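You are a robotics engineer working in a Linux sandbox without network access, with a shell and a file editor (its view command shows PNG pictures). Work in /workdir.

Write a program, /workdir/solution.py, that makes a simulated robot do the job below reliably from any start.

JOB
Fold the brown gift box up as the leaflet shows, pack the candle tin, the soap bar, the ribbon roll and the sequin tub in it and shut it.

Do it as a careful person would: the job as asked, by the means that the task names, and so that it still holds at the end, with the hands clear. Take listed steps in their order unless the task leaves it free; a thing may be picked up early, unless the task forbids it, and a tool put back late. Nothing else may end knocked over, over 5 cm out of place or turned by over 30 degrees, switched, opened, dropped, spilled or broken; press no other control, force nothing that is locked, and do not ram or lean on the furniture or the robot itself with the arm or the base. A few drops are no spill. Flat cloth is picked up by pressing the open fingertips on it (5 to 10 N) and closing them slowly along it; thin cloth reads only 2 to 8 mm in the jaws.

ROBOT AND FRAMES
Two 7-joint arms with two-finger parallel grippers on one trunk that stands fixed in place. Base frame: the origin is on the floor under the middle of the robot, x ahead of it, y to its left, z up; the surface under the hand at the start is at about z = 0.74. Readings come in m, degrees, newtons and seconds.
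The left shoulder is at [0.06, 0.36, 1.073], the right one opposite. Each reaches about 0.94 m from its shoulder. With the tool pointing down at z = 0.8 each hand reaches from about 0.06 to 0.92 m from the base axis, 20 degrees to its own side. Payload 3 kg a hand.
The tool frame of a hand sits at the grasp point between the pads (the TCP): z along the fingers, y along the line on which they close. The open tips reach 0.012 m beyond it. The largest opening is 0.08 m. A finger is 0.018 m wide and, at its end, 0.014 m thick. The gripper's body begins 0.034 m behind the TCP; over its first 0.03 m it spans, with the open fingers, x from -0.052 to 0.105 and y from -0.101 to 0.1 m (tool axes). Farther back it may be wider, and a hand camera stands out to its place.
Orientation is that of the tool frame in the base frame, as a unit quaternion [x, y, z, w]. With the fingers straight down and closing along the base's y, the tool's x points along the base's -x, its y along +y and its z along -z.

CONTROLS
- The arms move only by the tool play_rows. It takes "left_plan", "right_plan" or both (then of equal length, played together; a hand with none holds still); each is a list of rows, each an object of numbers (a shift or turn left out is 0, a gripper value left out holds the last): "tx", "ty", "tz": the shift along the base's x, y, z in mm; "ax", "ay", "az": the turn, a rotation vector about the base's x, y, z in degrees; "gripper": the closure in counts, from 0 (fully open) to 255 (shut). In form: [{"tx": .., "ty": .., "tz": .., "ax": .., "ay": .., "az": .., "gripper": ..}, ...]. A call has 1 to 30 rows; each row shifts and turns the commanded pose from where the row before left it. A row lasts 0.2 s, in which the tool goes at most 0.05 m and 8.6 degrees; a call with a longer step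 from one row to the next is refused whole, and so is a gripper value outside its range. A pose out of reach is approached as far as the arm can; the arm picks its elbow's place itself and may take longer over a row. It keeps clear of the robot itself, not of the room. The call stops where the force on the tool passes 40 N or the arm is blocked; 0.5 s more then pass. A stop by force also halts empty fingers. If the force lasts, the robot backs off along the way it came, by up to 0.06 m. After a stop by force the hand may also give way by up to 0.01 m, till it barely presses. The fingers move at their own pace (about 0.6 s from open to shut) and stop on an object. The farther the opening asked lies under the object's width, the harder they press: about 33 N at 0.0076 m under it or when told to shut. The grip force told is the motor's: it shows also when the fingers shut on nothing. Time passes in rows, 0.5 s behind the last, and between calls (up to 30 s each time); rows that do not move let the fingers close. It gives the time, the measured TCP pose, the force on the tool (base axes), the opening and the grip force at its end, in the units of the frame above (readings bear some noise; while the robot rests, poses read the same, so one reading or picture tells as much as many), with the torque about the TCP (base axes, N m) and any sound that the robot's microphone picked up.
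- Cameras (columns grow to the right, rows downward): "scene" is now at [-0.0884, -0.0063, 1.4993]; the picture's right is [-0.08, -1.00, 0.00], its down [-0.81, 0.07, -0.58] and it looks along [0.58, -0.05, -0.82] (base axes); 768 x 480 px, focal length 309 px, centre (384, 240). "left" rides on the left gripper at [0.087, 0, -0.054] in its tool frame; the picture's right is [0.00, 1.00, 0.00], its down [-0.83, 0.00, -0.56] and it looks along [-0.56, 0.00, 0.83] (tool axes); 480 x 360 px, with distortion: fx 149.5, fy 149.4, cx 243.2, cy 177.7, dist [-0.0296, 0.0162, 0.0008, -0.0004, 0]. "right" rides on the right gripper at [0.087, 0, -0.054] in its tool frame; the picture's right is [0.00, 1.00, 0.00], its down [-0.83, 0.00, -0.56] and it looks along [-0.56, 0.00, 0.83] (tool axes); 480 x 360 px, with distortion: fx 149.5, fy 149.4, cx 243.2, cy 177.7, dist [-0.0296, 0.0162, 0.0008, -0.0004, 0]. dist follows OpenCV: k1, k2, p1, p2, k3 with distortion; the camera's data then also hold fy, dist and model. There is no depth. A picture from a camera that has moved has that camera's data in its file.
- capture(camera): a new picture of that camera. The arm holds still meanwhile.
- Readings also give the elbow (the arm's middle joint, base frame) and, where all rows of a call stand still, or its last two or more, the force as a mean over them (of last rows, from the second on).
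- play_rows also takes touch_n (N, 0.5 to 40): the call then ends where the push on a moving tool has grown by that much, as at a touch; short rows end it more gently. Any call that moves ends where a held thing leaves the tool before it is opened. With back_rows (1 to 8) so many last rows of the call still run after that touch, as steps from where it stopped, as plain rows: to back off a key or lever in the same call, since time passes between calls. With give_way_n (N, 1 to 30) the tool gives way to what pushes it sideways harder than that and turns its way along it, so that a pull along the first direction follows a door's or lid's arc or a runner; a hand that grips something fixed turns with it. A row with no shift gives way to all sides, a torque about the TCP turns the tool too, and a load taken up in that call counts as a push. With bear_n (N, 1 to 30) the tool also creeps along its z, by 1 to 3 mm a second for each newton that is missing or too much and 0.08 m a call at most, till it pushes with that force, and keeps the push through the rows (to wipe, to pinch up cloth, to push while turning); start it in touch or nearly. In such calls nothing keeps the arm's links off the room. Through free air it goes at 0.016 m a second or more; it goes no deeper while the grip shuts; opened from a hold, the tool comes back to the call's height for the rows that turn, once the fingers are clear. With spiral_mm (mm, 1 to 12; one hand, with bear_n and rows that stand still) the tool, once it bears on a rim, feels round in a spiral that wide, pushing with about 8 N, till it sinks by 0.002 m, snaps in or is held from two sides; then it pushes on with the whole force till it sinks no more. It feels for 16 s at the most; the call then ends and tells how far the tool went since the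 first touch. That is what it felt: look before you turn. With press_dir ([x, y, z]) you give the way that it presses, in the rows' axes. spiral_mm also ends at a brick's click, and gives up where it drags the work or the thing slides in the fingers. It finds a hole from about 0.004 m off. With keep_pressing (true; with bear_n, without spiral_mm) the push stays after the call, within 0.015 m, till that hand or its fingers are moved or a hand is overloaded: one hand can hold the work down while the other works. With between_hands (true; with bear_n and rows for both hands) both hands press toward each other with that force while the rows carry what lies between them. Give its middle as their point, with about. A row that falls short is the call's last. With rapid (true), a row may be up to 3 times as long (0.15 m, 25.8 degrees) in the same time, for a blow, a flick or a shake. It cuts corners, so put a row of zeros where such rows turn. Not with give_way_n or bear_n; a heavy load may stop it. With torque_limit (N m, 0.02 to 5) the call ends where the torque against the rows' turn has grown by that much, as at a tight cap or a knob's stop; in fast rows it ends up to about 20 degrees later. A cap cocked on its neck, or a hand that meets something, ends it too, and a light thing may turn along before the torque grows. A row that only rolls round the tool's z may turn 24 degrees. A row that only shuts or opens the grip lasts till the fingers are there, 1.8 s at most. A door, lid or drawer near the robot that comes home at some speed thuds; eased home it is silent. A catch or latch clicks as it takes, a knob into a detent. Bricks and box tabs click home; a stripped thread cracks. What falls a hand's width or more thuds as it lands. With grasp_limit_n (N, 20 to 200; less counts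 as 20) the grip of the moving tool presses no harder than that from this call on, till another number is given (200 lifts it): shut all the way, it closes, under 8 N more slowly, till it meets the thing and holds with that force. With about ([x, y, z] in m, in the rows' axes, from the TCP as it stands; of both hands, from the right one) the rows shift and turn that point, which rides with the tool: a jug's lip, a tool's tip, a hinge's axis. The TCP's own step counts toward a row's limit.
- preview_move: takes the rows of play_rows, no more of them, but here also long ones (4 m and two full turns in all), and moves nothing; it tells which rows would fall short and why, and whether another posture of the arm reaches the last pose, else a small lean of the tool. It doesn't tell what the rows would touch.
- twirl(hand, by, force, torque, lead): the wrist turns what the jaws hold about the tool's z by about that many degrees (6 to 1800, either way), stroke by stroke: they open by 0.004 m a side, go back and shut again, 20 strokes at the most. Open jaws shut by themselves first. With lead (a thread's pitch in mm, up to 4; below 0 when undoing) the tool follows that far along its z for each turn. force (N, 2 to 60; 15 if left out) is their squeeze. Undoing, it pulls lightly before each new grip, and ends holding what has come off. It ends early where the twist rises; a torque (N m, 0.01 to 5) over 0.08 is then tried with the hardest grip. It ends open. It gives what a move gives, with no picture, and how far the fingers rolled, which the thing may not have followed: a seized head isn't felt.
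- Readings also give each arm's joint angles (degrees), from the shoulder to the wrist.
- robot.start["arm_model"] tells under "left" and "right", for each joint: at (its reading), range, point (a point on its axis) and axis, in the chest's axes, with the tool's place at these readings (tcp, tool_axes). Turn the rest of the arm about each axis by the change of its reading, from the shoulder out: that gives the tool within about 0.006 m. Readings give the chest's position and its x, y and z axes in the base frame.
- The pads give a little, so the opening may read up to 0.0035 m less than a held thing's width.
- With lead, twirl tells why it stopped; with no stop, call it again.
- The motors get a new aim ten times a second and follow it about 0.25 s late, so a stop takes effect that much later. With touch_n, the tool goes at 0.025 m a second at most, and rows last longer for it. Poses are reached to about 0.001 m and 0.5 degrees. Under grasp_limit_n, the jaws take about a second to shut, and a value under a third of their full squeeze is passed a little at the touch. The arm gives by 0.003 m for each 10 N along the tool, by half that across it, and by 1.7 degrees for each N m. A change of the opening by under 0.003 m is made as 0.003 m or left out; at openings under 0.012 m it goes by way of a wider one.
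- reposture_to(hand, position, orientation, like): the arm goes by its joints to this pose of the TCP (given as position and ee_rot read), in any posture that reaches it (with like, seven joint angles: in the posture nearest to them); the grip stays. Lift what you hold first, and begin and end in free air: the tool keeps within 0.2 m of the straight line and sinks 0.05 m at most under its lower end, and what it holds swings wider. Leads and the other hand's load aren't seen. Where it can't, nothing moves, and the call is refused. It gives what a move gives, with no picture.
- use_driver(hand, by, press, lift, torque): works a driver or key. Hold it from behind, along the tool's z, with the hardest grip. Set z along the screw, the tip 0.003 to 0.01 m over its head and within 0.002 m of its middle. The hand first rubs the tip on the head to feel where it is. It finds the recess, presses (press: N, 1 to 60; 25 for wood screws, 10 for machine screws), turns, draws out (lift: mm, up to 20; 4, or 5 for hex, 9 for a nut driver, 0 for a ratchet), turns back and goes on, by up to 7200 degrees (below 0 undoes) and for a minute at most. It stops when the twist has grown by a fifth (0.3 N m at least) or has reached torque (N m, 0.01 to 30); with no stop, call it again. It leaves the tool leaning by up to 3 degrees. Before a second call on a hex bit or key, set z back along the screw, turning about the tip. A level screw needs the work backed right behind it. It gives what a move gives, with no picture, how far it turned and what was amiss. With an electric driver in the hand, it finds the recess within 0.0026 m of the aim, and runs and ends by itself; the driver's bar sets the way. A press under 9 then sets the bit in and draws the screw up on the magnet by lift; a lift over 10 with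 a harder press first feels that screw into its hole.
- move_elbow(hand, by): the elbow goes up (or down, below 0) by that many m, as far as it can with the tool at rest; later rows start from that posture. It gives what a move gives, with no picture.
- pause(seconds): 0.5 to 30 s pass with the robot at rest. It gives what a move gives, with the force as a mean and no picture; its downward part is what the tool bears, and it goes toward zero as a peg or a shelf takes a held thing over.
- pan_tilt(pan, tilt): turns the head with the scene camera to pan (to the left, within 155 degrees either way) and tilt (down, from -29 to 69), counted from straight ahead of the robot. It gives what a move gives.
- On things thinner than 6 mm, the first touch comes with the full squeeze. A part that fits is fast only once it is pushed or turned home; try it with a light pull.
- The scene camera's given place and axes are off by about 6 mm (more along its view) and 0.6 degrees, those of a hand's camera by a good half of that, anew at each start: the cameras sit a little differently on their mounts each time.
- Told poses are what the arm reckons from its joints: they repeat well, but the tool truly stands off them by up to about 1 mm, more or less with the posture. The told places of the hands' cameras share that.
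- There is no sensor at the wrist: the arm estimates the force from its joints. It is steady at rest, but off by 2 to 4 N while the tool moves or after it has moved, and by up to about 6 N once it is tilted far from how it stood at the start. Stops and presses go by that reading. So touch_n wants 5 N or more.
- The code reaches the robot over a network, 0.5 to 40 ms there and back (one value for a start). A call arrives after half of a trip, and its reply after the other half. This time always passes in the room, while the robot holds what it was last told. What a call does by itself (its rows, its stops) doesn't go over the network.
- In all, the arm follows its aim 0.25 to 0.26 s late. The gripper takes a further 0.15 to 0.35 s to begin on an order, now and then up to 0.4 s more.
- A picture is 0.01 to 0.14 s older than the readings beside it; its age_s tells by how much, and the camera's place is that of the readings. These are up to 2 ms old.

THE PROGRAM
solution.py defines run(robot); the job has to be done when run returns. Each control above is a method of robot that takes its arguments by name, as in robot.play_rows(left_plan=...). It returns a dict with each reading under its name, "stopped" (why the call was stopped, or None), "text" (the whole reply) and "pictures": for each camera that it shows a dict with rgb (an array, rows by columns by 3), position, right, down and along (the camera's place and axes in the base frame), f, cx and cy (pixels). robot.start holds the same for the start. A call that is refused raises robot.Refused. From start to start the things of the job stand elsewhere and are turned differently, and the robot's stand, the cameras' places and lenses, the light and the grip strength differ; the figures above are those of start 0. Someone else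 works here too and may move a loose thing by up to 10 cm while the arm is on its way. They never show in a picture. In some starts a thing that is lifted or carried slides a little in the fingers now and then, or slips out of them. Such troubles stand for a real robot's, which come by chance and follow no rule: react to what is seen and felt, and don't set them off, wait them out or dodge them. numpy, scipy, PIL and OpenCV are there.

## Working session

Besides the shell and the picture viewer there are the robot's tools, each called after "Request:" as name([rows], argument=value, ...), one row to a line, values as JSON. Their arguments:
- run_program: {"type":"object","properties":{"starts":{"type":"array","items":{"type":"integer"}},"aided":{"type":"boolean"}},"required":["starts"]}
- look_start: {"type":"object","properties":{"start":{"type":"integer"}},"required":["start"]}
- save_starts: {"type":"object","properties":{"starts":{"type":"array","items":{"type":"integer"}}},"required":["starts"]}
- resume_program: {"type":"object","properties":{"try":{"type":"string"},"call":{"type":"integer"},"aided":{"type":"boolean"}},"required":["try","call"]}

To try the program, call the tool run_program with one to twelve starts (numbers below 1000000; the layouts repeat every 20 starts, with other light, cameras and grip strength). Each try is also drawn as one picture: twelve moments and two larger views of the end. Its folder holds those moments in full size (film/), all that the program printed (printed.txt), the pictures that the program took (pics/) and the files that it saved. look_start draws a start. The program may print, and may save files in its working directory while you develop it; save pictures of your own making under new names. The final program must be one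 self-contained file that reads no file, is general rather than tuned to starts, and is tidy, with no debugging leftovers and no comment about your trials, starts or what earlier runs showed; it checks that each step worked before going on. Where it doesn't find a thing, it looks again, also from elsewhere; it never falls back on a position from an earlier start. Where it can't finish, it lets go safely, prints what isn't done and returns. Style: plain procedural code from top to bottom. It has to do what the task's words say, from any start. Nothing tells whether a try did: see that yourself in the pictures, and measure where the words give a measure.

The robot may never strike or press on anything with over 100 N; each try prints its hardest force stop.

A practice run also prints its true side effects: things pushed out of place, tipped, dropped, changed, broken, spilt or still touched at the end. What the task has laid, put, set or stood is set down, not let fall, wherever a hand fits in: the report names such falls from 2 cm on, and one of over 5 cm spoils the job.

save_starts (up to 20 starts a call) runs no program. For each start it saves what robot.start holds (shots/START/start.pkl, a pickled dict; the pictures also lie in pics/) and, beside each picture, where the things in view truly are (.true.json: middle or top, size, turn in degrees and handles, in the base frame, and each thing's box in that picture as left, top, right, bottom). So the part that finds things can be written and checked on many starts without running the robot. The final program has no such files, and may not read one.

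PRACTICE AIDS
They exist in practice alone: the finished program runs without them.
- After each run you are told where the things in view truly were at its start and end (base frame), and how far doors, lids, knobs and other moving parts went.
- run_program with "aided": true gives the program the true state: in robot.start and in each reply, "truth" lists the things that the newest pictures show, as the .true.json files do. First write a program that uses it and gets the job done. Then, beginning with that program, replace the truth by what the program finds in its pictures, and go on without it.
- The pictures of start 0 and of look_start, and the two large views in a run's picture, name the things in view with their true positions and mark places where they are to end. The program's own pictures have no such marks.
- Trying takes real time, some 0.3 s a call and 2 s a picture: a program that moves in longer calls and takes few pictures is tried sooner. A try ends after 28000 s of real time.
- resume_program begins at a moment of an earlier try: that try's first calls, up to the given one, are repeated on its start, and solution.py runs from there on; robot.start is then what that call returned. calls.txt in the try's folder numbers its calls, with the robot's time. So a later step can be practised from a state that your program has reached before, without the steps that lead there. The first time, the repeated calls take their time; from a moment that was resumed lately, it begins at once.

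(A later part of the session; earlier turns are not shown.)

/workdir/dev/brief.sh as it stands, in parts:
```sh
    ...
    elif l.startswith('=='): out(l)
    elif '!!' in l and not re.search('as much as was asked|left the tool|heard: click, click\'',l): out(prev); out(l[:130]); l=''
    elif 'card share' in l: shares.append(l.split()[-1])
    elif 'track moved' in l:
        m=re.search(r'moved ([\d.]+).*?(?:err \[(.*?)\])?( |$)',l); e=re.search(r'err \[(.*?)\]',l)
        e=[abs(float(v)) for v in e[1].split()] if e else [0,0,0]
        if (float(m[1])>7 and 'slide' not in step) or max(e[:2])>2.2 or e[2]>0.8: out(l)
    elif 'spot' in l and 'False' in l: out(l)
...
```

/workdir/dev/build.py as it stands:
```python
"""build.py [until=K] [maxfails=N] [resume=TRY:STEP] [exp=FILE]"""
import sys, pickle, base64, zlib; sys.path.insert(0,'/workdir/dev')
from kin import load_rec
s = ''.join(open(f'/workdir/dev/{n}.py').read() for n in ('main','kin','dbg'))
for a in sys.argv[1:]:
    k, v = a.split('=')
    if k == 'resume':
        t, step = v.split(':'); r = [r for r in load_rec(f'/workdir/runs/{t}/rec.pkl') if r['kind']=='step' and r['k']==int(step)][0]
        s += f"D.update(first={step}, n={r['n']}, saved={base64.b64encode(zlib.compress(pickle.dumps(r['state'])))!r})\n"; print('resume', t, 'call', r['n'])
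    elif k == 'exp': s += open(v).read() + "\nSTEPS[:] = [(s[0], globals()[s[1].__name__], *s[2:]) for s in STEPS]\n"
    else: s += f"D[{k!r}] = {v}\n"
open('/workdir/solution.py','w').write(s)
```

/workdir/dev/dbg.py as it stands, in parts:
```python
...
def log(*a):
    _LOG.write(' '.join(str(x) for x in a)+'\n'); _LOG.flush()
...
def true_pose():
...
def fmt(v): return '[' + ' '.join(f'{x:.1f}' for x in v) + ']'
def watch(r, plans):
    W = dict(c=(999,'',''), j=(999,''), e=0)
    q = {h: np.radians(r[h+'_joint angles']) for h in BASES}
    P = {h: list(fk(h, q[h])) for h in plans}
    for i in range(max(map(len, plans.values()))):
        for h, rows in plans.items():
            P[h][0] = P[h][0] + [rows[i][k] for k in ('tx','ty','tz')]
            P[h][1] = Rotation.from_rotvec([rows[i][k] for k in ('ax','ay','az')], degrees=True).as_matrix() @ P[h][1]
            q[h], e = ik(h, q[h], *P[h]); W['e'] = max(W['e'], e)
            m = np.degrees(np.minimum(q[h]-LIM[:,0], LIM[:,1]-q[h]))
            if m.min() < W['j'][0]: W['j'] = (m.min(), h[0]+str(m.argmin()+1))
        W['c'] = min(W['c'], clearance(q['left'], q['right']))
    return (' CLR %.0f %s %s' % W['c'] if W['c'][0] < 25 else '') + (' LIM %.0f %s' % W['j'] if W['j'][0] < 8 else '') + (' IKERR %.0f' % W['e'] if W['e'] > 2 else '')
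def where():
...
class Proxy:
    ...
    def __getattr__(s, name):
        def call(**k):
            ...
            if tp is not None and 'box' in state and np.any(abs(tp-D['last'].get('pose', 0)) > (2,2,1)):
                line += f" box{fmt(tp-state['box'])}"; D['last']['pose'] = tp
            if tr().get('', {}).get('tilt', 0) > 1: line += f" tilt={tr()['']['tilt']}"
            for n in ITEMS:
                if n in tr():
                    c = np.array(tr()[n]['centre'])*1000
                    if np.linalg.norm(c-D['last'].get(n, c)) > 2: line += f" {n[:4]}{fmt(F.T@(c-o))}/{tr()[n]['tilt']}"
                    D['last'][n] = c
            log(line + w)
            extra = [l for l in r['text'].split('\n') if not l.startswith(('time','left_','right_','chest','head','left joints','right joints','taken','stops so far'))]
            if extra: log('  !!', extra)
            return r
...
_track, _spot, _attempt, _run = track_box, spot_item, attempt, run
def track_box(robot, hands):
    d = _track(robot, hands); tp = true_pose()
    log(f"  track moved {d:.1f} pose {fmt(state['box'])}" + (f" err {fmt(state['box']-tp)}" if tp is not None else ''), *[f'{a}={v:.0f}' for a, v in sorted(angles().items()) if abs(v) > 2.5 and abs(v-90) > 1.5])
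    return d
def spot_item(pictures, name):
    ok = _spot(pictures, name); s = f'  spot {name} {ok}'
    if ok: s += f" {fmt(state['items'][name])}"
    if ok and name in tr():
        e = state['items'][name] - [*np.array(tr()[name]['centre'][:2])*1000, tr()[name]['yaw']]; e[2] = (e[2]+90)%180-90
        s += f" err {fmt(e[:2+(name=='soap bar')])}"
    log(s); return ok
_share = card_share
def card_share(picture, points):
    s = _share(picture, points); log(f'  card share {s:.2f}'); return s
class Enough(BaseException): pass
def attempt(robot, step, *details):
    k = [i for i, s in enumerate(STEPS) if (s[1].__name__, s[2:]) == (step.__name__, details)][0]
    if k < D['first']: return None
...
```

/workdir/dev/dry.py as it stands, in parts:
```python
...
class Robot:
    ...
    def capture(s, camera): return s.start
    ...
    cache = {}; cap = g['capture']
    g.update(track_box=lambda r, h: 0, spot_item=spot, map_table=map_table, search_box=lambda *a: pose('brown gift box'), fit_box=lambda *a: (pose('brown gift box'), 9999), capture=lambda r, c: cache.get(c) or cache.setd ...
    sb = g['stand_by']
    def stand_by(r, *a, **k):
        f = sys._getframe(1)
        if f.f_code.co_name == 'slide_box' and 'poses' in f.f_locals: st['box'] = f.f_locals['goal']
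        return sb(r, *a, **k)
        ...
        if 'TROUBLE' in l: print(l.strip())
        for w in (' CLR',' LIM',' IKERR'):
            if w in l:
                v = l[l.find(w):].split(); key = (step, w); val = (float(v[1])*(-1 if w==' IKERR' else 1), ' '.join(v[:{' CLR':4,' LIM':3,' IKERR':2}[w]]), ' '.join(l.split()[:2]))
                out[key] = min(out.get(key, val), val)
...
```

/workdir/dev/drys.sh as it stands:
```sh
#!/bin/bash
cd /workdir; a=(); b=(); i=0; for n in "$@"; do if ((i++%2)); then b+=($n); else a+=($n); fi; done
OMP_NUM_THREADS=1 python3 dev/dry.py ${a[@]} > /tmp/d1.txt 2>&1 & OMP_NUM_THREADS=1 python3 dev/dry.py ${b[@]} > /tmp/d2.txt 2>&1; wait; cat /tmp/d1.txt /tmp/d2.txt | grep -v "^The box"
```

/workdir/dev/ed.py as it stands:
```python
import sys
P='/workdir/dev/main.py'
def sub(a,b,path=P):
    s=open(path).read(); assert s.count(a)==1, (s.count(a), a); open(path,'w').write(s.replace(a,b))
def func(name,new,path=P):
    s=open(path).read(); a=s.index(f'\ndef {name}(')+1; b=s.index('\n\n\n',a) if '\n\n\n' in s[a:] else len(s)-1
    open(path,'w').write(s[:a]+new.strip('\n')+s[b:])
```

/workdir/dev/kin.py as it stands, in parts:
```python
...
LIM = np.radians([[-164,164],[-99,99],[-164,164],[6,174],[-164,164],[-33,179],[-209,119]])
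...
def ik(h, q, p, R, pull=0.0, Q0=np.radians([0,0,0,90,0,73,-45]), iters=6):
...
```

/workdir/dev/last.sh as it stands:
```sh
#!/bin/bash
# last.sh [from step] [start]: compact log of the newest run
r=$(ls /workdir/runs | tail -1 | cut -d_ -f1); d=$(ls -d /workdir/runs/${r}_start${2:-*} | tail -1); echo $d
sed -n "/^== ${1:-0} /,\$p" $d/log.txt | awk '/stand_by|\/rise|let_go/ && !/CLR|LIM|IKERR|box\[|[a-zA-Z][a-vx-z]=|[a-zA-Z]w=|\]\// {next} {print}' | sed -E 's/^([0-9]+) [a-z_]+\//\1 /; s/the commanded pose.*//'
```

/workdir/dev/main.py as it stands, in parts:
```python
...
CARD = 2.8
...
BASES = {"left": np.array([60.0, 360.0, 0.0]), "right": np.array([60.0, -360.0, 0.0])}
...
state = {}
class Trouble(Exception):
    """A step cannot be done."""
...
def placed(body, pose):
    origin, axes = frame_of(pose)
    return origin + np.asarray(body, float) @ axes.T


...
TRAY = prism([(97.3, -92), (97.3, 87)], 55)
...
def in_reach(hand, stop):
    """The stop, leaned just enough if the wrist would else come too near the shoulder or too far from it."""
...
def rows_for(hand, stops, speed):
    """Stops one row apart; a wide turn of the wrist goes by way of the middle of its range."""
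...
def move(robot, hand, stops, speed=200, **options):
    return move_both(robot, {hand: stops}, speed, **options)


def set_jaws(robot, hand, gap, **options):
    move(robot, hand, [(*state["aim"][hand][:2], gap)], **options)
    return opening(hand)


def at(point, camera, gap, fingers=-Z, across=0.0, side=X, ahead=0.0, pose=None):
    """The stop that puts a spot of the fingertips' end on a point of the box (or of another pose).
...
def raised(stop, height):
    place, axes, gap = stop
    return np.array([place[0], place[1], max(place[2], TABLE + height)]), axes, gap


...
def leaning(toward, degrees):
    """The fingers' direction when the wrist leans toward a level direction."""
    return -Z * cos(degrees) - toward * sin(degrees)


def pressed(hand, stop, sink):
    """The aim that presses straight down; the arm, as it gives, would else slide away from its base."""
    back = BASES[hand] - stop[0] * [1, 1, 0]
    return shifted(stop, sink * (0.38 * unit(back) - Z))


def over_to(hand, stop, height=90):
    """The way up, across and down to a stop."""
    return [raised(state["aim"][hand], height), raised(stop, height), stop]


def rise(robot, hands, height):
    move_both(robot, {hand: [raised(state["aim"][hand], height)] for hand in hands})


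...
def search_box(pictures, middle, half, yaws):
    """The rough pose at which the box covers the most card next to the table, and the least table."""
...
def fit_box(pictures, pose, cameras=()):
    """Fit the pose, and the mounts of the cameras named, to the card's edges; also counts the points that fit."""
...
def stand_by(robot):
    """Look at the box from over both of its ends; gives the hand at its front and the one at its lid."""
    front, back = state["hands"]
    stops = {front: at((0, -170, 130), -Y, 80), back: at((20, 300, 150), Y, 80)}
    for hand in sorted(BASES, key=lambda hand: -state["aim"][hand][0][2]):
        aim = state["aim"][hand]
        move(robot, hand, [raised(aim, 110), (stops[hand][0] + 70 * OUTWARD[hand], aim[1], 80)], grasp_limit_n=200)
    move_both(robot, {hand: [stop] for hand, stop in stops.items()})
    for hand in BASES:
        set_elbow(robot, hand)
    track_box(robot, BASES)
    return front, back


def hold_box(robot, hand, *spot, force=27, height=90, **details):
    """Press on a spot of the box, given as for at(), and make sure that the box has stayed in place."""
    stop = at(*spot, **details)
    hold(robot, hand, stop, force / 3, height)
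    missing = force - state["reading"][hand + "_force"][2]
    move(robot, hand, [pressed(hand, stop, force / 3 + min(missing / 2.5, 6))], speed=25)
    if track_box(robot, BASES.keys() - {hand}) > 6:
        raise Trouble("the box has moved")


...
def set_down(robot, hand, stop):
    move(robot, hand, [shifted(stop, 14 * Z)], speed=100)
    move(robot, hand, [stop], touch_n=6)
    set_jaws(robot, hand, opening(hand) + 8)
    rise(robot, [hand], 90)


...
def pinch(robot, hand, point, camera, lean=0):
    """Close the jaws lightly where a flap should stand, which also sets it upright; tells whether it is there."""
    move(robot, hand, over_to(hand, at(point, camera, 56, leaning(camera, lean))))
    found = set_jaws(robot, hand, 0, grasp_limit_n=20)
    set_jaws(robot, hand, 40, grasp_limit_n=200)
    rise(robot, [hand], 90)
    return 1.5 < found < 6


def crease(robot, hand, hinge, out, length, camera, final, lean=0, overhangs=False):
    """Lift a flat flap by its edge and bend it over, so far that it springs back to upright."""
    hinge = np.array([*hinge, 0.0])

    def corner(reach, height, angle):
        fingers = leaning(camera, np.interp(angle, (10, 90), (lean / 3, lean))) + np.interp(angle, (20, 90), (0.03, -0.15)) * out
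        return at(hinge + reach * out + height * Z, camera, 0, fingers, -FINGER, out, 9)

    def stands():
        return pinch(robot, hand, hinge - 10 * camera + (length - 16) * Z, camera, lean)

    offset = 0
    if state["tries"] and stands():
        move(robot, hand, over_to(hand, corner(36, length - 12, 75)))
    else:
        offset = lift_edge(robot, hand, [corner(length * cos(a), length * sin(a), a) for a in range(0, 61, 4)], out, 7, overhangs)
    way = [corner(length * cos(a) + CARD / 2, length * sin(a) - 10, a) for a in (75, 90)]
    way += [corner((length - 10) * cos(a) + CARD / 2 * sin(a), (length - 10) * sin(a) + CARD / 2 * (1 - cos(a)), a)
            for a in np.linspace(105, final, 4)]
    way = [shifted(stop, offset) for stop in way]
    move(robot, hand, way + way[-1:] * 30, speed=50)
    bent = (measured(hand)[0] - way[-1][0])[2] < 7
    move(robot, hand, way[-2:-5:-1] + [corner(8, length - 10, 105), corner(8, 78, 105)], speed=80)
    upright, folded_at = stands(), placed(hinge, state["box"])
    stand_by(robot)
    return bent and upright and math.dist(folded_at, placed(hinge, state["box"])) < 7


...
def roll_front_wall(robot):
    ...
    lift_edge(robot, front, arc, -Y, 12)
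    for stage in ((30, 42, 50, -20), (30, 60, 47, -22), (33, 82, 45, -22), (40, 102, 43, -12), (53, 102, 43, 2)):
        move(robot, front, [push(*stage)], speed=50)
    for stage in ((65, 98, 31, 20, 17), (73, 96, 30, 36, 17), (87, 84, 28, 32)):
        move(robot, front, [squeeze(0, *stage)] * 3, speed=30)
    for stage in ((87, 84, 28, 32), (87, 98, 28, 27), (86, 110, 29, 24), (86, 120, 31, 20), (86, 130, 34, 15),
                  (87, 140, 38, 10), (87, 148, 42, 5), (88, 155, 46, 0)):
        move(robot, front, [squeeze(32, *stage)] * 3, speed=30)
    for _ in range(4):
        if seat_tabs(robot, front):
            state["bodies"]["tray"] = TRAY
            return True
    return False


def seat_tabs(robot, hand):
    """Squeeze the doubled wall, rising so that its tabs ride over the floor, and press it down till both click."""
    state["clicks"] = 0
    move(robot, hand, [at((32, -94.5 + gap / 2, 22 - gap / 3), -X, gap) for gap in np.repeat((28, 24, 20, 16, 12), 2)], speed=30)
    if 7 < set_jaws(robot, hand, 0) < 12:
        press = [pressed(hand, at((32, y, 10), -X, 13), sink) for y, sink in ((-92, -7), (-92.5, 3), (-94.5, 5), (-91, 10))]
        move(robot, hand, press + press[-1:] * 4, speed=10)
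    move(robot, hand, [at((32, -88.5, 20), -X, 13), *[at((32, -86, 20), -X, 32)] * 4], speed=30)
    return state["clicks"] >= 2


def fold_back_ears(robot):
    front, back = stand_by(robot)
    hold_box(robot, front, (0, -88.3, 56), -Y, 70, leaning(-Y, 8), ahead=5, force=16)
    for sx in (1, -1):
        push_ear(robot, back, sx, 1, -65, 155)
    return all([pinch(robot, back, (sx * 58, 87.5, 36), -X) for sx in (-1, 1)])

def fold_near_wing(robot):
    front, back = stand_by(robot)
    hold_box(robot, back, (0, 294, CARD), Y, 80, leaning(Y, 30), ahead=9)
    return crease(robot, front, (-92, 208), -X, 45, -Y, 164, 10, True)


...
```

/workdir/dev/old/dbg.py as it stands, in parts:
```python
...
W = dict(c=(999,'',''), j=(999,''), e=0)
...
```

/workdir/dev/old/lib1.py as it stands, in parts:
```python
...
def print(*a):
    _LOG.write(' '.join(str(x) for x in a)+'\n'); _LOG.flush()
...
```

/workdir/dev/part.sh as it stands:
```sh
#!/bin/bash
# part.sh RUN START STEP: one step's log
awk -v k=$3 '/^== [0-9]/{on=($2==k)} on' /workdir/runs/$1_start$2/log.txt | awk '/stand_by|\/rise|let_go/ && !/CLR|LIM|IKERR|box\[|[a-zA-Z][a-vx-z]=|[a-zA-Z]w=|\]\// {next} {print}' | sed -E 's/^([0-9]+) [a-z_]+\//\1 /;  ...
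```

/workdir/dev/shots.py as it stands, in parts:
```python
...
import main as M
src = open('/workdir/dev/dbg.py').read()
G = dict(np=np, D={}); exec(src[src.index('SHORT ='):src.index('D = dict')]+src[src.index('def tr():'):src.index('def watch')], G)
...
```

```bash
cd /workdir; dev/last.sh 9 | tail -29 | cut -c1-130
```

```text
    rise {'fw': 88.9, 'top': 77.5, 'in': 91.6} 258.0
285 set_jaws t=472 r [32.1 -87.9 29.9] F[-0.5 1.1 -3.8] w=9.2 in=109 top=71
    squeeze {'fw': 89.9, 'top': 71.0, 'in': 109.1} 270.0
286 seat_tabs t=476 r [32.5 -89.7 23.7] F[3.6 4.2 16.1] w=14.1 top=70
    press {'fw': 89.9, 'top': 69.6, 'in': 108.9} 268.4
287 seat_tabs t=479 r [32.3 -88.9 23.9] F[1.8 -2.6 0.9] w=18.0
    (-88.5, 0, 18) {'fw': 89.8, 'top': 69.5, 'in': 108.9} 268.2
288 seat_tabs t=481 r [31.9 -87.8 23.7] F[1.0 0.5 2.0] w=10.7
    (-88.5, 0, 10.4) {'fw': 89.9, 'top': 69.5, 'in': 108.9} 268.3
289 seat_tabs t=482 r [32.0 -87.8 23.6] F[2.4 0.3 6.6] w=10.5
    (-88.5, 3, 10.4) {'fw': 89.9, 'top': 69.5, 'in': 108.9} 268.3
290 seat_tabs t=484 r [32.1 -87.8 23.6] F[1.4 1.2 14.0] w=10.5
    (-88.5, 7, 10.4) {'fw': 89.9, 'top': 69.6, 'in': 108.9} 268.4
291 seat_tabs t=486 r [32.1 -87.8 23.5] F[3.2 2.0 21.9] w=10.5
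    (-88.5, 12, 10.4) {'fw': 89.8, 'top': 69.6, 'in': 108.8} 268.2
292 seat_tabs t=488 r [31.9 -88.2 23.6] F[1.9 0.0 6.6] w=17.7
    (-88.5, 3, 18) {'fw': 89.8, 'top': 69.7, 'in': 108.7} 268.2
293 seat_tabs t=490 r [31.7 -88.3 23.6] F[2.6 1.8 5.4] w=9.4 top=72
    (-88.5, 3, 0) {'fw': 89.9, 'top': 71.6, 'in': 108.5} 270.0
294 seat_tabs t=492 r [31.7 -88.3 23.5] F[1.8 0.7 12.9] w=9.4
    (-88.5, 7, 0) {'fw': 89.9, 'top': 72.3, 'in': 107.9} 270.1
295 seat_tabs t=493 r [31.6 -88.4 22.8] F[4.0 2.0 19.1] w=9.4 in=100 top=80
  !! ['heard: click, click']
    (-88.5, 12, 0) {'fw': 89.7, 'top': 80.2, 'in': 100.2} 270.1
296 seat_tabs t=496 r [31.3 -88.6 23.2] F[1.2 -0.2 -1.0] w=18.4
    (-88.5, 12, 18) {'fw': 89.6, 'top': 80.1, 'in': 99.0} 268.7
297 seat_tabs t=498 r [32.2 -86.4 33.3] F[1.8 -0.1 -3.3] w=32.5
    off {'fw': 89.6, 'top': 80.1, 'in': 99.0} 268.7
== end {'in': 99.0, 'fw': 89.6, 'Rfe': 89.6, 'top': 80.1, 'bw': -0.0, 'Lbe': -34.6, 'Lfe': 89.6, 'Rs': 90.1, 'Ls': 90.2, 'lid': 0.
```

```bash
cd /workdir; dev/py - <<'E'
from ed import *
func('seat_tabs','''def seat_tabs(robot, hand):
    """Squeeze the doubled wall, rising so that its tabs ride over the floor; tells whether both click home.

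    They meet their slots only while the wall is squeezed. The palm presses them in.
    """
    def press(y, sink, gap):
        move(robot, hand, [pressed(hand, at((32, y, 10), -X, gap), sink)] * 5, speed=10)

    move(robot, hand, [at((32, -94.5 + gap / 2, 22 - gap / 3), -X, gap) for gap in np.repeat((28, 24, 20, 16, 12), 2)], speed=30)
    if 7 < set_jaws(robot, hand, 0, grasp_limit_n=20) < 12:
        for stage in ((-91, -7, 13), (-91, 1, 13), (-88.5, 1, 0), (-88.5, 8, 0)):
            press(*stage)
        press(-88.5, 8 + np.clip((27 - state["reading"][hand + "_force"][2]) / 2.2, 0, 8), 0)
        press(-88.5, 6, 18)
    move(robot, hand, [at((32, -86, 20), -X, 32)] * 4, speed=30, grasp_limit_n=200)
    return state["clicks"] >= 2
''')
sub('''    for _ in range(4):
        if seat_tabs''','''    state["clicks"] = 0
    for _ in range(4):
        if seat_tabs''')
sub('hold_box(robot, back, (0, 294, CARD)','hold_box(robot, back, (22, 294, CARD)')
sub('(-92, 208), -X, 45','(-92, 198), -X, 45')
E
grep -A12 "^== 7" /tmp/drylog0.txt | head -3; dev/py - <<'E'
import numpy as np, kin, main as M
from main import *
np.set_printoptions(suppress=True, precision=0, linewidth=200)
state.update(box=np.array([358,0,0.]))
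h='right'; q=np.radians([32.2,-9.3,-0.2,163.4,0.0,26.1,-57.2])
state['aim']={h: at((0,-170,130),-Y,80)}
def go(stops):
    global q
    for row in rows_for(h,[in_reach(h,r) for r in rows_for(h,stops,200)],200):
        q,e=kin.ik(h,q,row[0],row[1]); state['aim'][h]=row
        print(row[0], np.round(row[1][:,2]*57), np.degrees(q), round(e))
go([at((-160,-70,0),-Y,0)]); print()
go([at((-66,-70,17),-Y,0,leaning(-Y,10)+.15*X)]); print()
go([at((-120,-70,78),-Y,0,leaning(-Y,10)+.15*X)]); print()
go(over_to(h,at((-96,-68,37),-Y,56,leaning(-Y,10))))
E
```

```text
== 7 fold_side -1
80 stand_by/stand_by t=118 l [20.0 370.0 162.0] F[0.0 0.0 0.0] w=80.0 LIM 4 l4
81 stand_by/stand_by t=119 r [-0.0 -240.0 142.0] F[0.0 0.0 0.0] w=80.0 LIM 4 r4
[ 331. -153.  860.] [  0.   0. -57.] [ 35.  -8.   3. 167.   1.  21. -53.] 0
[ 305. -137.  839.] [  0.   0. -57.] [ 37.  -4.   6. 168.   1.  15. -49.] 0
[ 278. -120.  817.] [  0.   0. -57.] [ 39.   1.   9. 169.  -1.  10. -42.] 0
[ 251. -103.  795.] [  0.   0. -57.] [ 44.   6.   7. 169.  -9.   5. -30.] 0
[225. -87. 774.] [  0.   0. -57.] [ 54.  12.   1. 167. -16.   0. -19.] 0
[198. -70. 752.] [  0.   0. -57.] [ 64.  18.  -3. 165. -17.  -4. -13.] 0

[229. -71. 758.] [  3.   3. -57.] [ 66.  19. -10. 165. -18.  -9. -15.] 0
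[259. -71. 763.] [  6.   7. -56.] [ 67.  20. -15. 165. -19. -14. -19.] 0
[290. -72. 769.] [  8.  10. -56.] [ 65.  21. -18. 164. -20. -19. -21.] 0

[272. -72. 789.] [  8.  10. -56.] [ 70.  15. -20. 167. -17. -16. -22.] 0
[254. -72. 809.] [  8.  10. -56.] [ 79.   9. -24. 171. -11. -12. -25.] 0
[236. -72. 830.] [  6.   5. -56.] [ 82.  -0. -30. 170. -28.   3. -11.] 0

[236. -72. 830.] [  6.   5. -56.] [ 82.  -0. -30. 170. -28.   3. -11.] 0
[262. -70. 830.] [ -0.  10. -56.] [ 90.   2. -26. 165.  52.   7. -78.] 0
[262. -70. 809.] [ -0.  10. -56.] [ 88.   9. -22. 160.  72.   7. -94.] 0
[262. -70. 789.] [  0.  10. -56.] [  86.   14.  -18.  156.   86.    8. -107.] 0
```

```bash
cd /workdir; cat >> dev/dbg.py <<'E'
E
dev/py - <<'E'
from ed import *
sub("W = dict(c=(999,'',''), j=(999,''), e=0)","W = dict(c=(999,'',''), j=(999,''), e=0, s=(0,''))",'/workdir/dev/dbg.py')
sub("q[h], e = ik(h, q[h], *P[h]); W['e'] = max(W['e'], e)","old = q[h]; q[h], e = ik(h, q[h], *P[h]); W['e'] = max(W['e'], e); W['s'] = max(W['s'], (np.degrees(abs(q[h]-old)).max(), h[0]))",'/workdir/dev/dbg.py')
sub("+ (' IKERR %.0f' % W['e'] if W['e'] > 2 else '')","+ (' IKERR %.0f' % W['e'] if W['e'] > 2 else '') + (' SWING %.0f %s' % W['s'] if W['s'][0] > 20 else '')",'/workdir/dev/dbg.py')
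s=open('/workdir/dev/dry.py').read().replace("(' CLR',' LIM',' IKERR')","(' CLR',' LIM',' IKERR',' SWING')").replace("-1 if w==' IKERR'","-1 if w in (' IKERR',' SWING')").replace("' IKERR':2}","' IKERR':2,' SWING':3}"); open('/workdir/dev/dry.py','w').write(s)
E
for t in 228 242 255; do sed -i -E "s/if 2[0-9][0-9] < math.dist\(wrist/if $t < math.dist(wrist/" dev/main.py; echo "=== $t"; dev/drys.sh 4 6 | grep -vE "LIM [3-8] .4|CLR (1[0-9]|2)"; done
```

```text
=== 228
#### start 4 edge 238 t 700 calls 437
   6 fold_side 1 | SWING 24 l | 85 stand_by/stand_by
   7 fold_side -1 | LIM 0 r1 | 109 stands/pinch
   7 fold_side -1 | SWING 57 r | 113 stand_by/stand_by
   7 fold_side -1 | IKERR 178 | 109 stands/pinch
   8 fold_front_ears | SWING 32 r | 132 fold_front_ears/turn_ear
   9 roll_front_wall | SWING 48 l | 155 stand_by/stand_by
   10 fold_back_ears | SWING 57 l | 205 stand_by/stand_by
   12 fold_far_wing | CLR -4 5.7 6.4 | 273 crease/lift_edge
   13 fold_flap | SWING 38 l | 326 stand_by/stand_by
   19 shut_lid | LIM 0 l6 | 430 shut_lid
   19 shut_lid | IKERR 80 | 435 stand_by/stand_by
#### start 6 edge 238 t 706 calls 438
   5 slide_box | SWING 24 l | 48 stand_by/stand_by
   6 fold_side 1 | SWING 24 l | 86 stand_by/stand_by
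   7 fold_side -1 | LIM 0 r1 | 110 stands/pinch
   7 fold_side -1 | SWING 57 r | 114 stand_by/stand_by
   7 fold_side -1 | IKERR 178 | 110 stands/pinch
   8 fold_front_ears | SWING 32 r | 133 fold_front_ears/turn_ear
   9 roll_front_wall | SWING 48 l | 156 stand_by/stand_by
   10 fold_back_ears | SWING 57 l | 206 stand_by/stand_by
   12 fold_far_wing | CLR -4 5.7 6.4 | 274 crease/lift_edge
   13 fold_flap | SWING 38 l | 327 stand_by/stand_by
   19 shut_lid | LIM 0 l6 | 431 shut_lid
   19 shut_lid | IKERR 80 | 436 stand_by/stand_by
=== 242
#### start 4 edge 238 t 702 calls 437
   6 fold_side 1 | SWING 24 l | 85 stand_by/stand_by
   7 fold_side -1 | SWING 34 r | 109 stands/pinch
   8 fold_front_ears | SWING 29 l | 123 hold_box/hold
   9 roll_front_wall | SWING 49 l | 155 stand_by/stand_by
   10 fold_back_ears | SWING 55 l | 205 stand_by/stand_by
   12 fold_far_wing | CLR -3 5.7 6.4 | 273 crease/lift_edge
   13 fold_flap | SWING 38 l | 326 stand_by/stand_by
   19 shut_lid | SWING 32 l | 431 shut_lid
#### start 6 edge 238 t 708 calls 438
   5 slide_box | SWING 22 l | 48 stand_by/stand_by
   6 fold_side 1 | SWING 24 l | 86 stand_by/stand_by
   7 fold_side -1 | SWING 34 r | 110 stands/pinch
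   8 fold_front_ears | SWING 29 l | 124 hold_box/hold
   9 roll_front_wall | SWING 49 l | 156 stand_by/stand_by
   10 fold_back_ears | SWING 55 l | 206 stand_by/stand_by
   12 fold_far_wing | CLR -3 5.7 6.4 | 274 crease/lift_edge
   13 fold_flap | SWING 38 l | 327 stand_by/stand_by
   19 shut_lid | SWING 32 l | 432 shut_lid
=== 255
#### start 4 edge 238 t 704 calls 437
   6 fold_side 1 | SWING 24 l | 85 stand_by/stand_by
   7 fold_side -1 | LIM 6 r6 | 106 fold_side/crease
   7 fold_side -1 | SWING 57 r | 108 fold_side/crease
   8 fold_front_ears | SWING 29 l | 123 hold_box/hold
   9 roll_front_wall | SWING 48 l | 155 stand_by/stand_by
   10 fold_back_ears | SWING 54 l | 205 stand_by/stand_by
   12 fold_far_wing | CLR 1 5.7 6.4 | 273 crease/lift_edge
   12 fold_far_wing | SWING 22 l | 289 stand_by/stand_by
   13 fold_flap | CLR 5 5.8 6.4 | 299 hold_box/hold
   13 fold_flap | SWING 38 l | 326 stand_by/stand_by
   19 shut_lid | SWING 32 l | 431 shut_lid
#### start 6 edge 238 t 709 calls 438
   5 slide_box | SWING 20 l | 48 stand_by/stand_by
   6 fold_side 1 | SWING 24 l | 86 stand_by/stand_by
   7 fold_side -1 | LIM 6 r6 | 107 fold_side/crease
   7 fold_side -1 | SWING 57 r | 109 fold_side/crease
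   8 fold_front_ears | SWING 29 l | 124 hold_box/hold
   9 roll_front_wall | SWING 48 l | 156 stand_by/stand_by
   10 fold_back_ears | SWING 54 l | 206 stand_by/stand_by
   12 fold_far_wing | CLR 1 5.7 6.4 | 274 crease/lift_edge
   12 fold_far_wing | SWING 22 l | 290 stand_by/stand_by
   13 fold_flap | CLR 5 5.8 6.4 | 300 hold_box/hold
   13 fold_flap | SWING 38 l | 327 stand_by/stand_by
   19 shut_lid | SWING 32 l | 432 shut_lid
```

```bash
cd /workdir; sed -i -E "s/if 2[0-9][0-9] < math.dist\(wrist/if 240 < math.dist(wrist/" dev/main.py; dev/py - <<'E'
from ed import *
sub("            log(line + w)\n","            log(line + w + ' | ' + ' '.join(h[0]+str(np.rint(r[h+'_joint angles']).astype(int).tolist()).replace(',','') for h in plans))\n",'/workdir/dev/dbg.py')
E
sed -i "s/| cut -c1-190/| sed 's\/ |.*\/\/' | cut -c1-190/" dev/part.sh; sed -i "s/s\/the commanded pose.\*\/\//s\/the commanded pose.*\/\/; s\/ \\\\|.*\/\//" dev/last.sh; tail -1 dev/last.sh; dev/drys.sh 4 6 >/dev/null; grep -E "^(10[0-9]|11[0-3]|12[0-5]|15[3-9]|16[0-3]|20[3-6]|42[6-9]|43[0-3]) " /tmp/drylog4.txt | sed -E 's/ t=[0-9]+//; s/F\[[^]]*\] w=[0-9.]+//g; s/^([0-9]+) [a-z_]+\//\1 /' | cut -c1-170
```

```text
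sed -n "/^== ${1:-0} /,\$p" $d/log.txt | awk '/stand_by|\/rise|let_go/ && !/CLR|LIM|IKERR|box\[|[a-zA-Z][a-vx-z]=|[a-zA-Z]w=|\]\// {next} {print}' | sed -E 's/^([0-9]+) [a-z_]+\//\1 /; s/the commanded pose.*//; s/ \|.*//'
100 lift_edge r [-160.6 -69.7 3.3]  | r[57 22 0 165 -21 -9 -12]
101 lift_edge r [-157.0 -69.7 3.3]  | r[56 22 0 165 -22 -9 -12]
102 lift_edge r [-153.3 -69.7 3.3]  | r[55 22 0 165 -22 -9 -12]
103 lift_edge r [-149.7 -69.7 3.3]  | r[55 22 0 164 -22 -8 -13]
104 lift_edge r [-146.0 -69.7 3.3]  | r[54 22 1 164 -23 -8 -13]
105 lift_edge r [-118.5 -70.6 48.7]  LIM 6 r4 | r[63 12 -10 168 -20 -9 -17]
106 crease r [-65.5 -71.2 24.4]  CLR 11 8.18 8.19 LIM 5 r4 | r[65 23 -18 163 -22 -19 -20]
107 crease r [-65.5 -71.2 24.4]  CLR 11 8.18 8.19 | r[65 23 -18 163 -22 -19 -20]
108 crease r [-120.3 -71.2 89.1]  CLR 20 8.18 8.19 LIM 5 r4 | r[74 0 -18 169 -15 8 -21]
109 pinch r [-96.5 -70.1 49.3]  LIM 5 r4 SWING 33 r | r[73 13 -6 157 83 5 -105]
110 set_jaws r [-96.5 -70.1 49.3]  | r[73 13 -6 157 83 5 -105]
111 set_jaws r [-96.5 -70.1 49.3]  | r[73 13 -6 157 83 5 -105]
112 rise r [-96.5 -70.1 90.0]  | r[77 2 -14 165 51 6 -76]
113 stand_by r [-0.0 -240.0 142.0]  LIM 5 r4 SWING 23 r | r[50 -18 -35 169 -2 28 -71]
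120 stand_by l [20.0 300.0 162.0]  r [-0.0 -170.0 142.0]  LIM 5 l4 | l[-6 -21 20 169 13 32 -88] r[14 -11 21 164 9 26 -64]
121 set_elbow left [-5.6 -20.6 19.7 168.9 13.1 31.8 -88.3] -> [-5.6 -20.6 19.7 168.9 13.1 31.8 -88.3] [-0.0 -0.0 -0.0] | 
122 set_elbow right [13.7 -11.0 21.0 164.5 9.0 26.1 -63.7] -> [13.8 -11.0 20.9 164.5 8.9 26.1 -63.7] [-0.0 -0.0 -0.0] | 
123 hold l [0.0 145.0 22.8]  LIM 5 l4 SWING 29 l | l[-1 22 24 154 -56 11 78]
124 hold l [-2.8 147.0 5.8]  | l[4 25 19 152 -63 9 84]
125 hold_box l [-4.6 148.3 -0.2]  | l[6 26 16 152 -66 8 86]
153 rise r [-62.0 -89.7 90.0]  | r[22 2 26 163 -3 15 51]
154 stand_by r [0.0 -240.0 142.0]  LIM 5 r4 | r[12 -16 12 169 7 28 17]
155 stand_by l [20.0 370.0 162.0]  LIM 6 l4 SWING 49 l | l[-33 -24 37 168 25 36 -19]
156 stand_by l [20.0 300.0 162.0]  r [0.0 -170.0 142.0]  LIM 5 l4 | l[-11 -21 26 169 17 32 -91] r[29 -10 4 165 2 26 -59]
157 set_elbow left [-10.9 -21.4 26.2 168.7 17.5 32.4 -91.3] -> [-5.6 -20.6 19.7 168.9 13.1 31.8 -88.3] [-0.0 0.0 0.0] | 
158 set_elbow right [29.2 -10.5 3.7 164.6 1.5 25.8 -58.6] -> [13.8 -11.0 20.9 164.5 8.9 26.1 -63.7] [0.0 -0.0 -0.0] | 
159 hold l [-56.0 105.0 22.8]  LIM 5 l4 SWING 45 l | l[-1 23 33 155 -68 13 96]
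160 hold l [-58.4 107.5 5.8]  | l[2 27 28 153 -75 13 103]
161 hold_box l [-59.9 109.2 -0.2]  | l[3 28 27 152 -78 12 105]
162 set_jaws r [0.0 -170.0 142.0]  | r[14 -11 21 164 9 26 -64]
163 lift_edge r [0.0 -252.5 19.5]  LIM 5 r4 SWING 32 r | r[7 17 0 162 -56 3 64]
203 seat_tabs r [32.0 -86.0 32.0]  | r[34 20 4 149 -8 11 45]
204 stand_by r [0.0 -240.0 142.0]  LIM 5 r4 | r[21 -15 1 169 0 28 22]
205 stand_by l [20.0 370.0 162.0]  LIM 7 l4 SWING 55 l | l[-124 43 110 165 -55 51 36]
206 stand_by l [20.0 300.0 162.0]  r [0.0 -170.0 142.0]  LIM 5 r4 | l[-106 53 104 164 -65 59 -35] r[40 -11 -8 165 -3 26 -55]
426 shut_lid l [-0.0 65.9 66.5]  | l[-13 26 56 146 105 4 -68]
427 tuck r [0.0 -91.9 73.8]  | r[-1 17 26 154 107 50 9]
428 shut_lid l [-0.1 62.4 64.2]  | l[-13 30 61 147 90 -6 -51]
429 tuck r [-0.1 -115.8 75.8]  | r[-4 16 24 156 104 51 9]
430 shut_lid l [0.0 55.2 56.1]  | l[35 16 14 152 40 5 9]
431 shut_lid l [-0.0 66.3 62.5]  SWING 32 l | l[-9 26 57 149 81 -4 -40]
432 shut_lid l [0.0 76.3 170.0]  | l[-5 -12 50 157 67 28 -14]
433 stand_by l [20.0 370.0 162.0]  LIM 8 l4 | l[-29 -18 20 165 44 46 -45]
```

```bash
cd /workdir; dev/py - <<'E'
from ed import *
func('track_box','''def track_box(robot, hands):
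    """The box's pose, found anew near where it was. One camera alone may have its view blocked."""
    pictures = [capture(robot, hand) for hand in hands]
    old = state["box"]
    near, near_count = fit_box(pictures, old)
    far, far_count = fit_box(pictures, search_box(pictures, old, 120, old[2] + np.arange(-30, 31, 3)))
    if max(near_count, far_count) > 100:
        return far if far_count > 1.4 * near_count else near
    if len(pictures) > 1:
        raise Trouble("the box is not in view")
    return old


def off_by(points, pose):
    """How far these points of the box lie, at the most, from where this other pose puts them."""
    return np.linalg.norm(placed(points, state["box"]) - placed(points, pose), axis=-1).max()
''')
sub('''    track_box(robot, BASES)
    return front, back''','''    state["box"] = track_box(robot, BASES)
    return front, back''')
sub('if track_box(robot, BASES.keys() - {hand}) > 6:','if off_by(TRAY, track_box(robot, BASES.keys() - {hand})) > 11:')
sub('''    upright, folded_at = stands(), placed(hinge, state["box"])
    stand_by(robot)
    return bent and upright and math.dist(folded_at, placed(hinge, state["box"])) < 7''','''    upright, pose = stands(), state["box"]
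    stand_by(robot)
    return bent and upright and off_by(hinge, pose) < 7''')
sub('corner(8, 78, 105)','corner(8, 68, 105)')
sub('''over_to(hand, at(point, camera, 56, leaning(camera, lean))))''','''over_to(hand, at(point, camera, 56, leaning(camera, lean)), 80))''')
sub('''    rise(robot, [hand], 90)
    return 1.5 < found < 6''','''    rise(robot, hand, 80)
    return 1.5 < found < 6''')
func('rise','''def rise(robot, hand, height):
    move(robot, hand, [raised(state["aim"][hand], height)])


def higher_first():
    return sorted(BASES, key=lambda hand: -state["aim"][hand][0][2])
''')
s=open(P).read().replace('rise(robot, [hand],','rise(robot, hand,').replace('for hand in sorted(BASES, key=lambda hand: -state["aim"][hand][0][2]):\n        aim','for hand in higher_first():\n        aim'); open(P,'w').write(s)
sub('''        for hand in BASES:
            let_go''','''        for hand in higher_first():
            let_go''')
D='/workdir/dev/dbg.py'
sub("""    d = _track(robot, hands); tp = true_pose()
    log(f"  track moved {d:.1f} pose {fmt(state['box'])}" + (f" err {fmt(state['box']-tp)}" ""","""    d = _track(robot, hands); tp = true_pose()
    log(f"  track{len(hands)} moved {off_by(TRAY, d):.1f} pose {fmt(d)}" + (f" err {fmt(d-tp)}" """, D)
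s=open('/workdir/dev/dry.py').read().replace("track_box=lambda r, h: 0","track_box=lambda r, h: st['box']"); open('/workdir/dev/dry.py','w').write(s)
s=open('/workdir/dev/brief.sh').read().replace("elif 'track moved' in l:","elif l.startswith('  track'):").replace("or max(e[:2])>2.2 or e[2]>0.8:","or 'track2' in l and (max(e[:2])>2 or e[2]>0.7):").replace("out(prev); out(l[:130]); l=''","out(prev); out(l[:150]); l=''"); open('/workdir/dev/brief.sh','w').write(s)
E
dev/drys.sh 4 7 | grep -vE "LIM [3-8] .4|CLR (1[0-9]|2)"; python3 dev/build.py maxfails=4
```

```text
#### start 4 edge 238 t 697 calls 437
   6 fold_side 1 | SWING 24 l | 85 stand_by/stand_by
   7 fold_side -1 | SWING 39 r | 109 stands/pinch
   8 fold_front_ears | SWING 29 l | 123 hold_box/hold
   9 roll_front_wall | SWING 49 l | 155 stand_by/stand_by
   10 fold_back_ears | SWING 55 l | 205 stand_by/stand_by
   12 fold_far_wing | CLR -3 5.7 6.4 | 273 crease/lift_edge
   13 fold_flap | SWING 39 l | 326 stand_by/stand_by
   19 shut_lid | SWING 32 l | 431 shut_lid
#### start 7 edge 538 t 683 calls 427
```

Request:
run_program(starts=[7,4], aided=true)

```text
start 7: the program ran to its end; ended at 1011 s after 583 calls; force stops 2, the hardest at 41 N; side effects: none; picture: runs/075_start7/film.png
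truly, at the start (base frame, m): brown gift box middle [0.684, -0.043, 0.741], turned -17.0 degrees; candle tin middle [0.677, -0.326, 0.753], turned 0.0 degrees; brown gift box inside top [0.685, -0.041, 0.743], turned -17.0 degrees; soap bar middle [0.706, -0.418, 0.752], turned -162.0 degrees; ribbon roll middle [0.677, 0.436, 0.75], turned 160.0 degrees; sequin tub middle [0.639, 0.35, 0.752], turned 156.0 degrees; brown gift box inner wall middle [0.631, -0.212, 0.741], turned to -0.0 degrees (shut 90.0, open 0.0); brown gift box wall top middle [0.64, -0.184, 0.741], turned to -0.0 degrees (shut 90.0, open 0.0); brown gift box left front ear middle [0.532, -0.118, 0.741], turned to -0.0 degrees (shut 90.0, open 0.0); brown gift box front wall middle [0.649, -0.155, 0.741], turned to -0.0 degrees (shut 90.0, open 0.0); brown gift box left lid wing middle [0.647, 0.215, 0.741], turned to 0.0 degrees (shut 90.0, open 0.0); brown gift box left back ear middle [0.602, 0.106, 0.741], turned to 0.0 degrees (shut 90.0, open 0.0); brown gift box right front ear middle [0.766, -0.192, 0.741], turned to -0.0 degrees (shut 90.0, open 0.0); brown gift box left side middle [0.567, -0.006, 0.741], turned to 0.0 degrees (shut 90.0, open 0.0); brown gift box lid middle [0.754, 0.178, 0.741], turned to 0.0 degrees (shut 90.0, open 0.0); brown gift box back wall middle [0.72, 0.07, 0.741], turned to -0.0 degrees (shut 90.0, open 0.0)
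truly, at the end (base frame, m): brown gift box wall top middle [0.713, -0.141, 0.795], turned to 86.4 degrees (shut 90.0, open 0.0); brown gift box front wall middle [0.713, -0.144, 0.768], turned to 89.5 degrees (shut 90.0, open 0.0); brown gift box inner wall middle [0.712, -0.137, 0.769], turned to 92.8 degrees (shut 90.0, open 0.0); brown gift box lid middle [0.689, -0.048, 0.793], turned to 93.3 degrees (shut 90.0, open 0.0); brown gift box right side middle [0.784, -0.031, 0.768], turned to 91.3 degrees (shut 90.0, open 0.0); brown gift box left side middle [0.597, -0.079, 0.768], turned to 90.2 degrees (shut 90.0, open 0.0); brown gift box back wall middle [0.668, 0.035, 0.768], turned to 87.7 degrees (shut 90.0, open 0.0); gift box leaflet middle [1.02, 0.026, 0.873], turned -93.0 degrees
truly, parts that move: brown gift box inner wall turns from 90 (shut) to 0 (open) degrees: -0 at the start, -0.2 to 109.1 on the way, 92.8 at the end; brown gift box wall top turns from 90 (shut) to 0 (open) degrees: -0 at the start, -0.3 to 97.7 on the way, 86.4 at the end; brown gift box left front ear turns from 90 (shut) to 0 (open) degrees: -0 at the start, -69.6 to 158.4 on the way, 89.6 at the end; brown gift box front wall turns from 90 (shut) to 0 (open) degrees: -0 at the start, -0.2 to 89.9 on the way, 89.5 at the end; brown gift box left lid wing turns from 90 (shut) to 0 (open) degrees: 0 at the start, 0 to 158.4 on the way, 89.9 at the end; brown gift box left back ear turns from 90 (shut) to 0 (open) degrees: 0 at the start, -69.6 to 157.2 on the way, 89.5 at the end; brown gift box right front ear turns from 90 (shut) to 0 (open) degrees: -0 at the start, -68.1 to 157.3 on the way, 89.6 at the end; brown gift box left side turns from 90 (shut) to 0 (open) degrees: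 0 at the start, -1.3 to 158.2 on the way, 90.2 at the end
The box is folded, packed and shut.

start 4: the program ran to its end; ended at 967 s after 549 calls; force stops 1, the hardest at 46 N; side effects: none; picture: runs/075_start4/film.png
truly, at the start (base frame, m): brown gift box middle [0.457, 0.024, 0.741], turned -7.0 degrees; candle tin middle [0.36, -0.366, 0.753], turned -93.0 degrees; brown gift box inside top [0.457, 0.025, 0.743], turned -7.0 degrees; soap bar middle [0.527, -0.313, 0.752], turned 30.0 degrees; ribbon roll middle [0.61, 0.442, 0.75], turned 130.0 degrees; sequin tub middle [0.311, 0.468, 0.752], turned -167.0 degrees; gift box leaflet middle [0.731, -0.039, 0.873], turned -95.0 degrees; brown gift box right front ear middle [0.565, -0.108, 0.741], turned to -0.0 degrees (shut 90.0, open 0.0); brown gift box right lid wing middle [0.597, 0.243, 0.741], turned to 0.0 degrees (shut 90.0, open 0.0); brown gift box inner wall middle [0.435, -0.153, 0.741], turned to -0.0 degrees (shut 90.0, open 0.0); brown gift box lid flap middle [0.498, 0.361, 0.741], turned to 0.0 degrees (shut 90.0, open 0.0); brown gift box wall top middle [0.439, -0.123, 0.741], turned to -0.0 degrees (shut 90.0, open 0.0); brown gift box lid middle [0.484, 0.253, 0.741], turned to 0.0 degrees (shut 90.0, open 0.0); brown gift box front wall middle [0.442, -0.094, 0.741], turned to -0.0 degrees (shut 90.0, open 0.0); brown gift box right side middle [0.579, 0.009, 0.741], turned to 0.0 degrees (shut 90.0, open 0.0); brown gift box right back ear middle [0.593, 0.126, 0.741], turned to 0.0 degrees (shut 90.0, open 0.0)
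truly, at the end (base frame, m): brown gift box wall top middle [0.362, -0.098, 0.795], turned to 87.4 degrees (shut 90.0, open 0.0); brown gift box front wall middle [0.362, -0.102, 0.768], turned to 89.5 degrees (shut 90.0, open 0.0); brown gift box inner wall middle [0.362, -0.095, 0.769], turned to 91.8 degrees (shut 90.0, open 0.0); brown gift box lid flap middle [0.362, -0.09, 0.771], turned to 86.9 degrees (shut 90.0, open 0.0); brown gift box lid middle [0.362, -0.003, 0.794], turned to 92.9 degrees (shut 90.0, open 0.0); brown gift box left lid wing middle [0.269, -0.006, 0.773], turned to 89.1 degrees (shut 90.0, open 0.0); brown gift box right side middle [0.458, -0.01, 0.768], turned to 90.4 degrees (shut 90.0, open 0.0); brown gift box left side middle [0.265, -0.01, 0.768], turned to 90.1 degrees (shut 90.0, open 0.0); brown gift box back wall middle [0.361, 0.083, 0.768], turned to 87.7 degrees (shut 90.0, open 0.0); gift box leaflet middle [0.731, -0.039, 0.873], turned -95.0 degrees
truly, parts that move: brown gift box right front ear turns from 90 (shut) to 0 (open) degrees: -0 at the start, -69.3 to 157.7 on the way, 89.6 at the end; brown gift box right lid wing turns from 90 (shut) to 0 (open) degrees: 0 at the start, 0 to 158.7 on the way, 90.1 at the end; brown gift box inner wall turns from 90 (shut) to 0 (open) degrees: -0 at the start, -0 to 109.6 on the way, 91.8 at the end; brown gift box lid flap turns from 90 (shut) to 0 (open) degrees: 0 at the start, 0 to 135 on the way, 86.9 at the end; brown gift box wall top turns from 90 (shut) to 0 (open) degrees: -0 at the start, -0 to 97.3 on the way, 87.4 at the end; brown gift box lid turns from 90 (shut) to 0 (open) degrees: 0 at the start, -1.1 to 92.9 on the way, 92.9 at the end; brown gift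 box front wall turns from 90 (shut) to 0 (open) degrees: -0 at the start, -0 to 89.9 on the way, 89.5 at the end; brown gift box right side turns from 90 (shut) to 0 (open) degrees: 0 at the start, 0 to 158.1 on the way, 90.4 at the end
The box is folded, packed and shut.
```

```bash
cd /workdir; dev/brief.sh
```

```text
## 075_start4
== 8 fold_front_ears
   186 set_jaws t=328 r [60.2 -91.0 50.5] F[0.6 -0.3 -0.8] w=2.3 (hold F[-0.3 0.7 3.2]) | r[51 20 -12 144 14 16 26]
   !! ['stopped in row 1 (left hand): the force on the tool passed its limit at 46 N (the readings are from after the stop); the commanded pose is now
   == TROUBLE a hand met something
== end {top: 87.4, fw: 89.5, in: 91.8, flap: 86.9, Lfe: 89.6, Rfe: 89.6, lid: 92.9, Rw: 90.1, Lw: 89.1, Rs: 90.4, Ls: 90.1, bw: 87.7} shares 0.94 0.00 0.00 CLR {'12': (2, '5.7', '6.4')}
## 075_start7
== 6 fold_side 1
   110 set_jaws t=174 r [95.3 -70.0 49.7] F[-0.6 0.4 1.2] w=2.6 (hold F[3.2 0.3 2.9]) Rs=90 box[-0.7 -2.6 -0.7] | r[8 49 10 89 3 40 -76]
   !! ['stopped in row 1 (left hand): the force on the tool passed its limit at 40 N (the readings are from after the stop); the commanded pose is now
   == FAILED
== 8 fold_front_ears
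   218 pinch t=373 r [-11.4 -55.3 75.3] F[2.4 -0.1 -2.2] w=55.9 (hold F[2.7 -1.1 0.5]) Ls=91 bw=0 box[63.8 13.2 14.2] | r[15 33 9 112 -8 37 -61]
   !! ['stopped in row 5 (left hand): the force on the tool passed its limit at 41 N (the readings are from after the stop); the commanded pose is now
   == TROUBLE a hand met something
   track2 moved 92.5 pose [698.6 -49.1 13.3] err [-0.3 -0.3 0.1] Rfe=87
== end {top: 86.4, fw: 89.5, in: 92.8, flap: 86.5, Rfe: 89.6, Lfe: 89.6, lid: 93.3, Rw: 89.6, Rs: 91.3, Lw: 89.9, Ls: 90.2, bw: 87.7} shares 1.00 0.00 0.00 CLR {}
```

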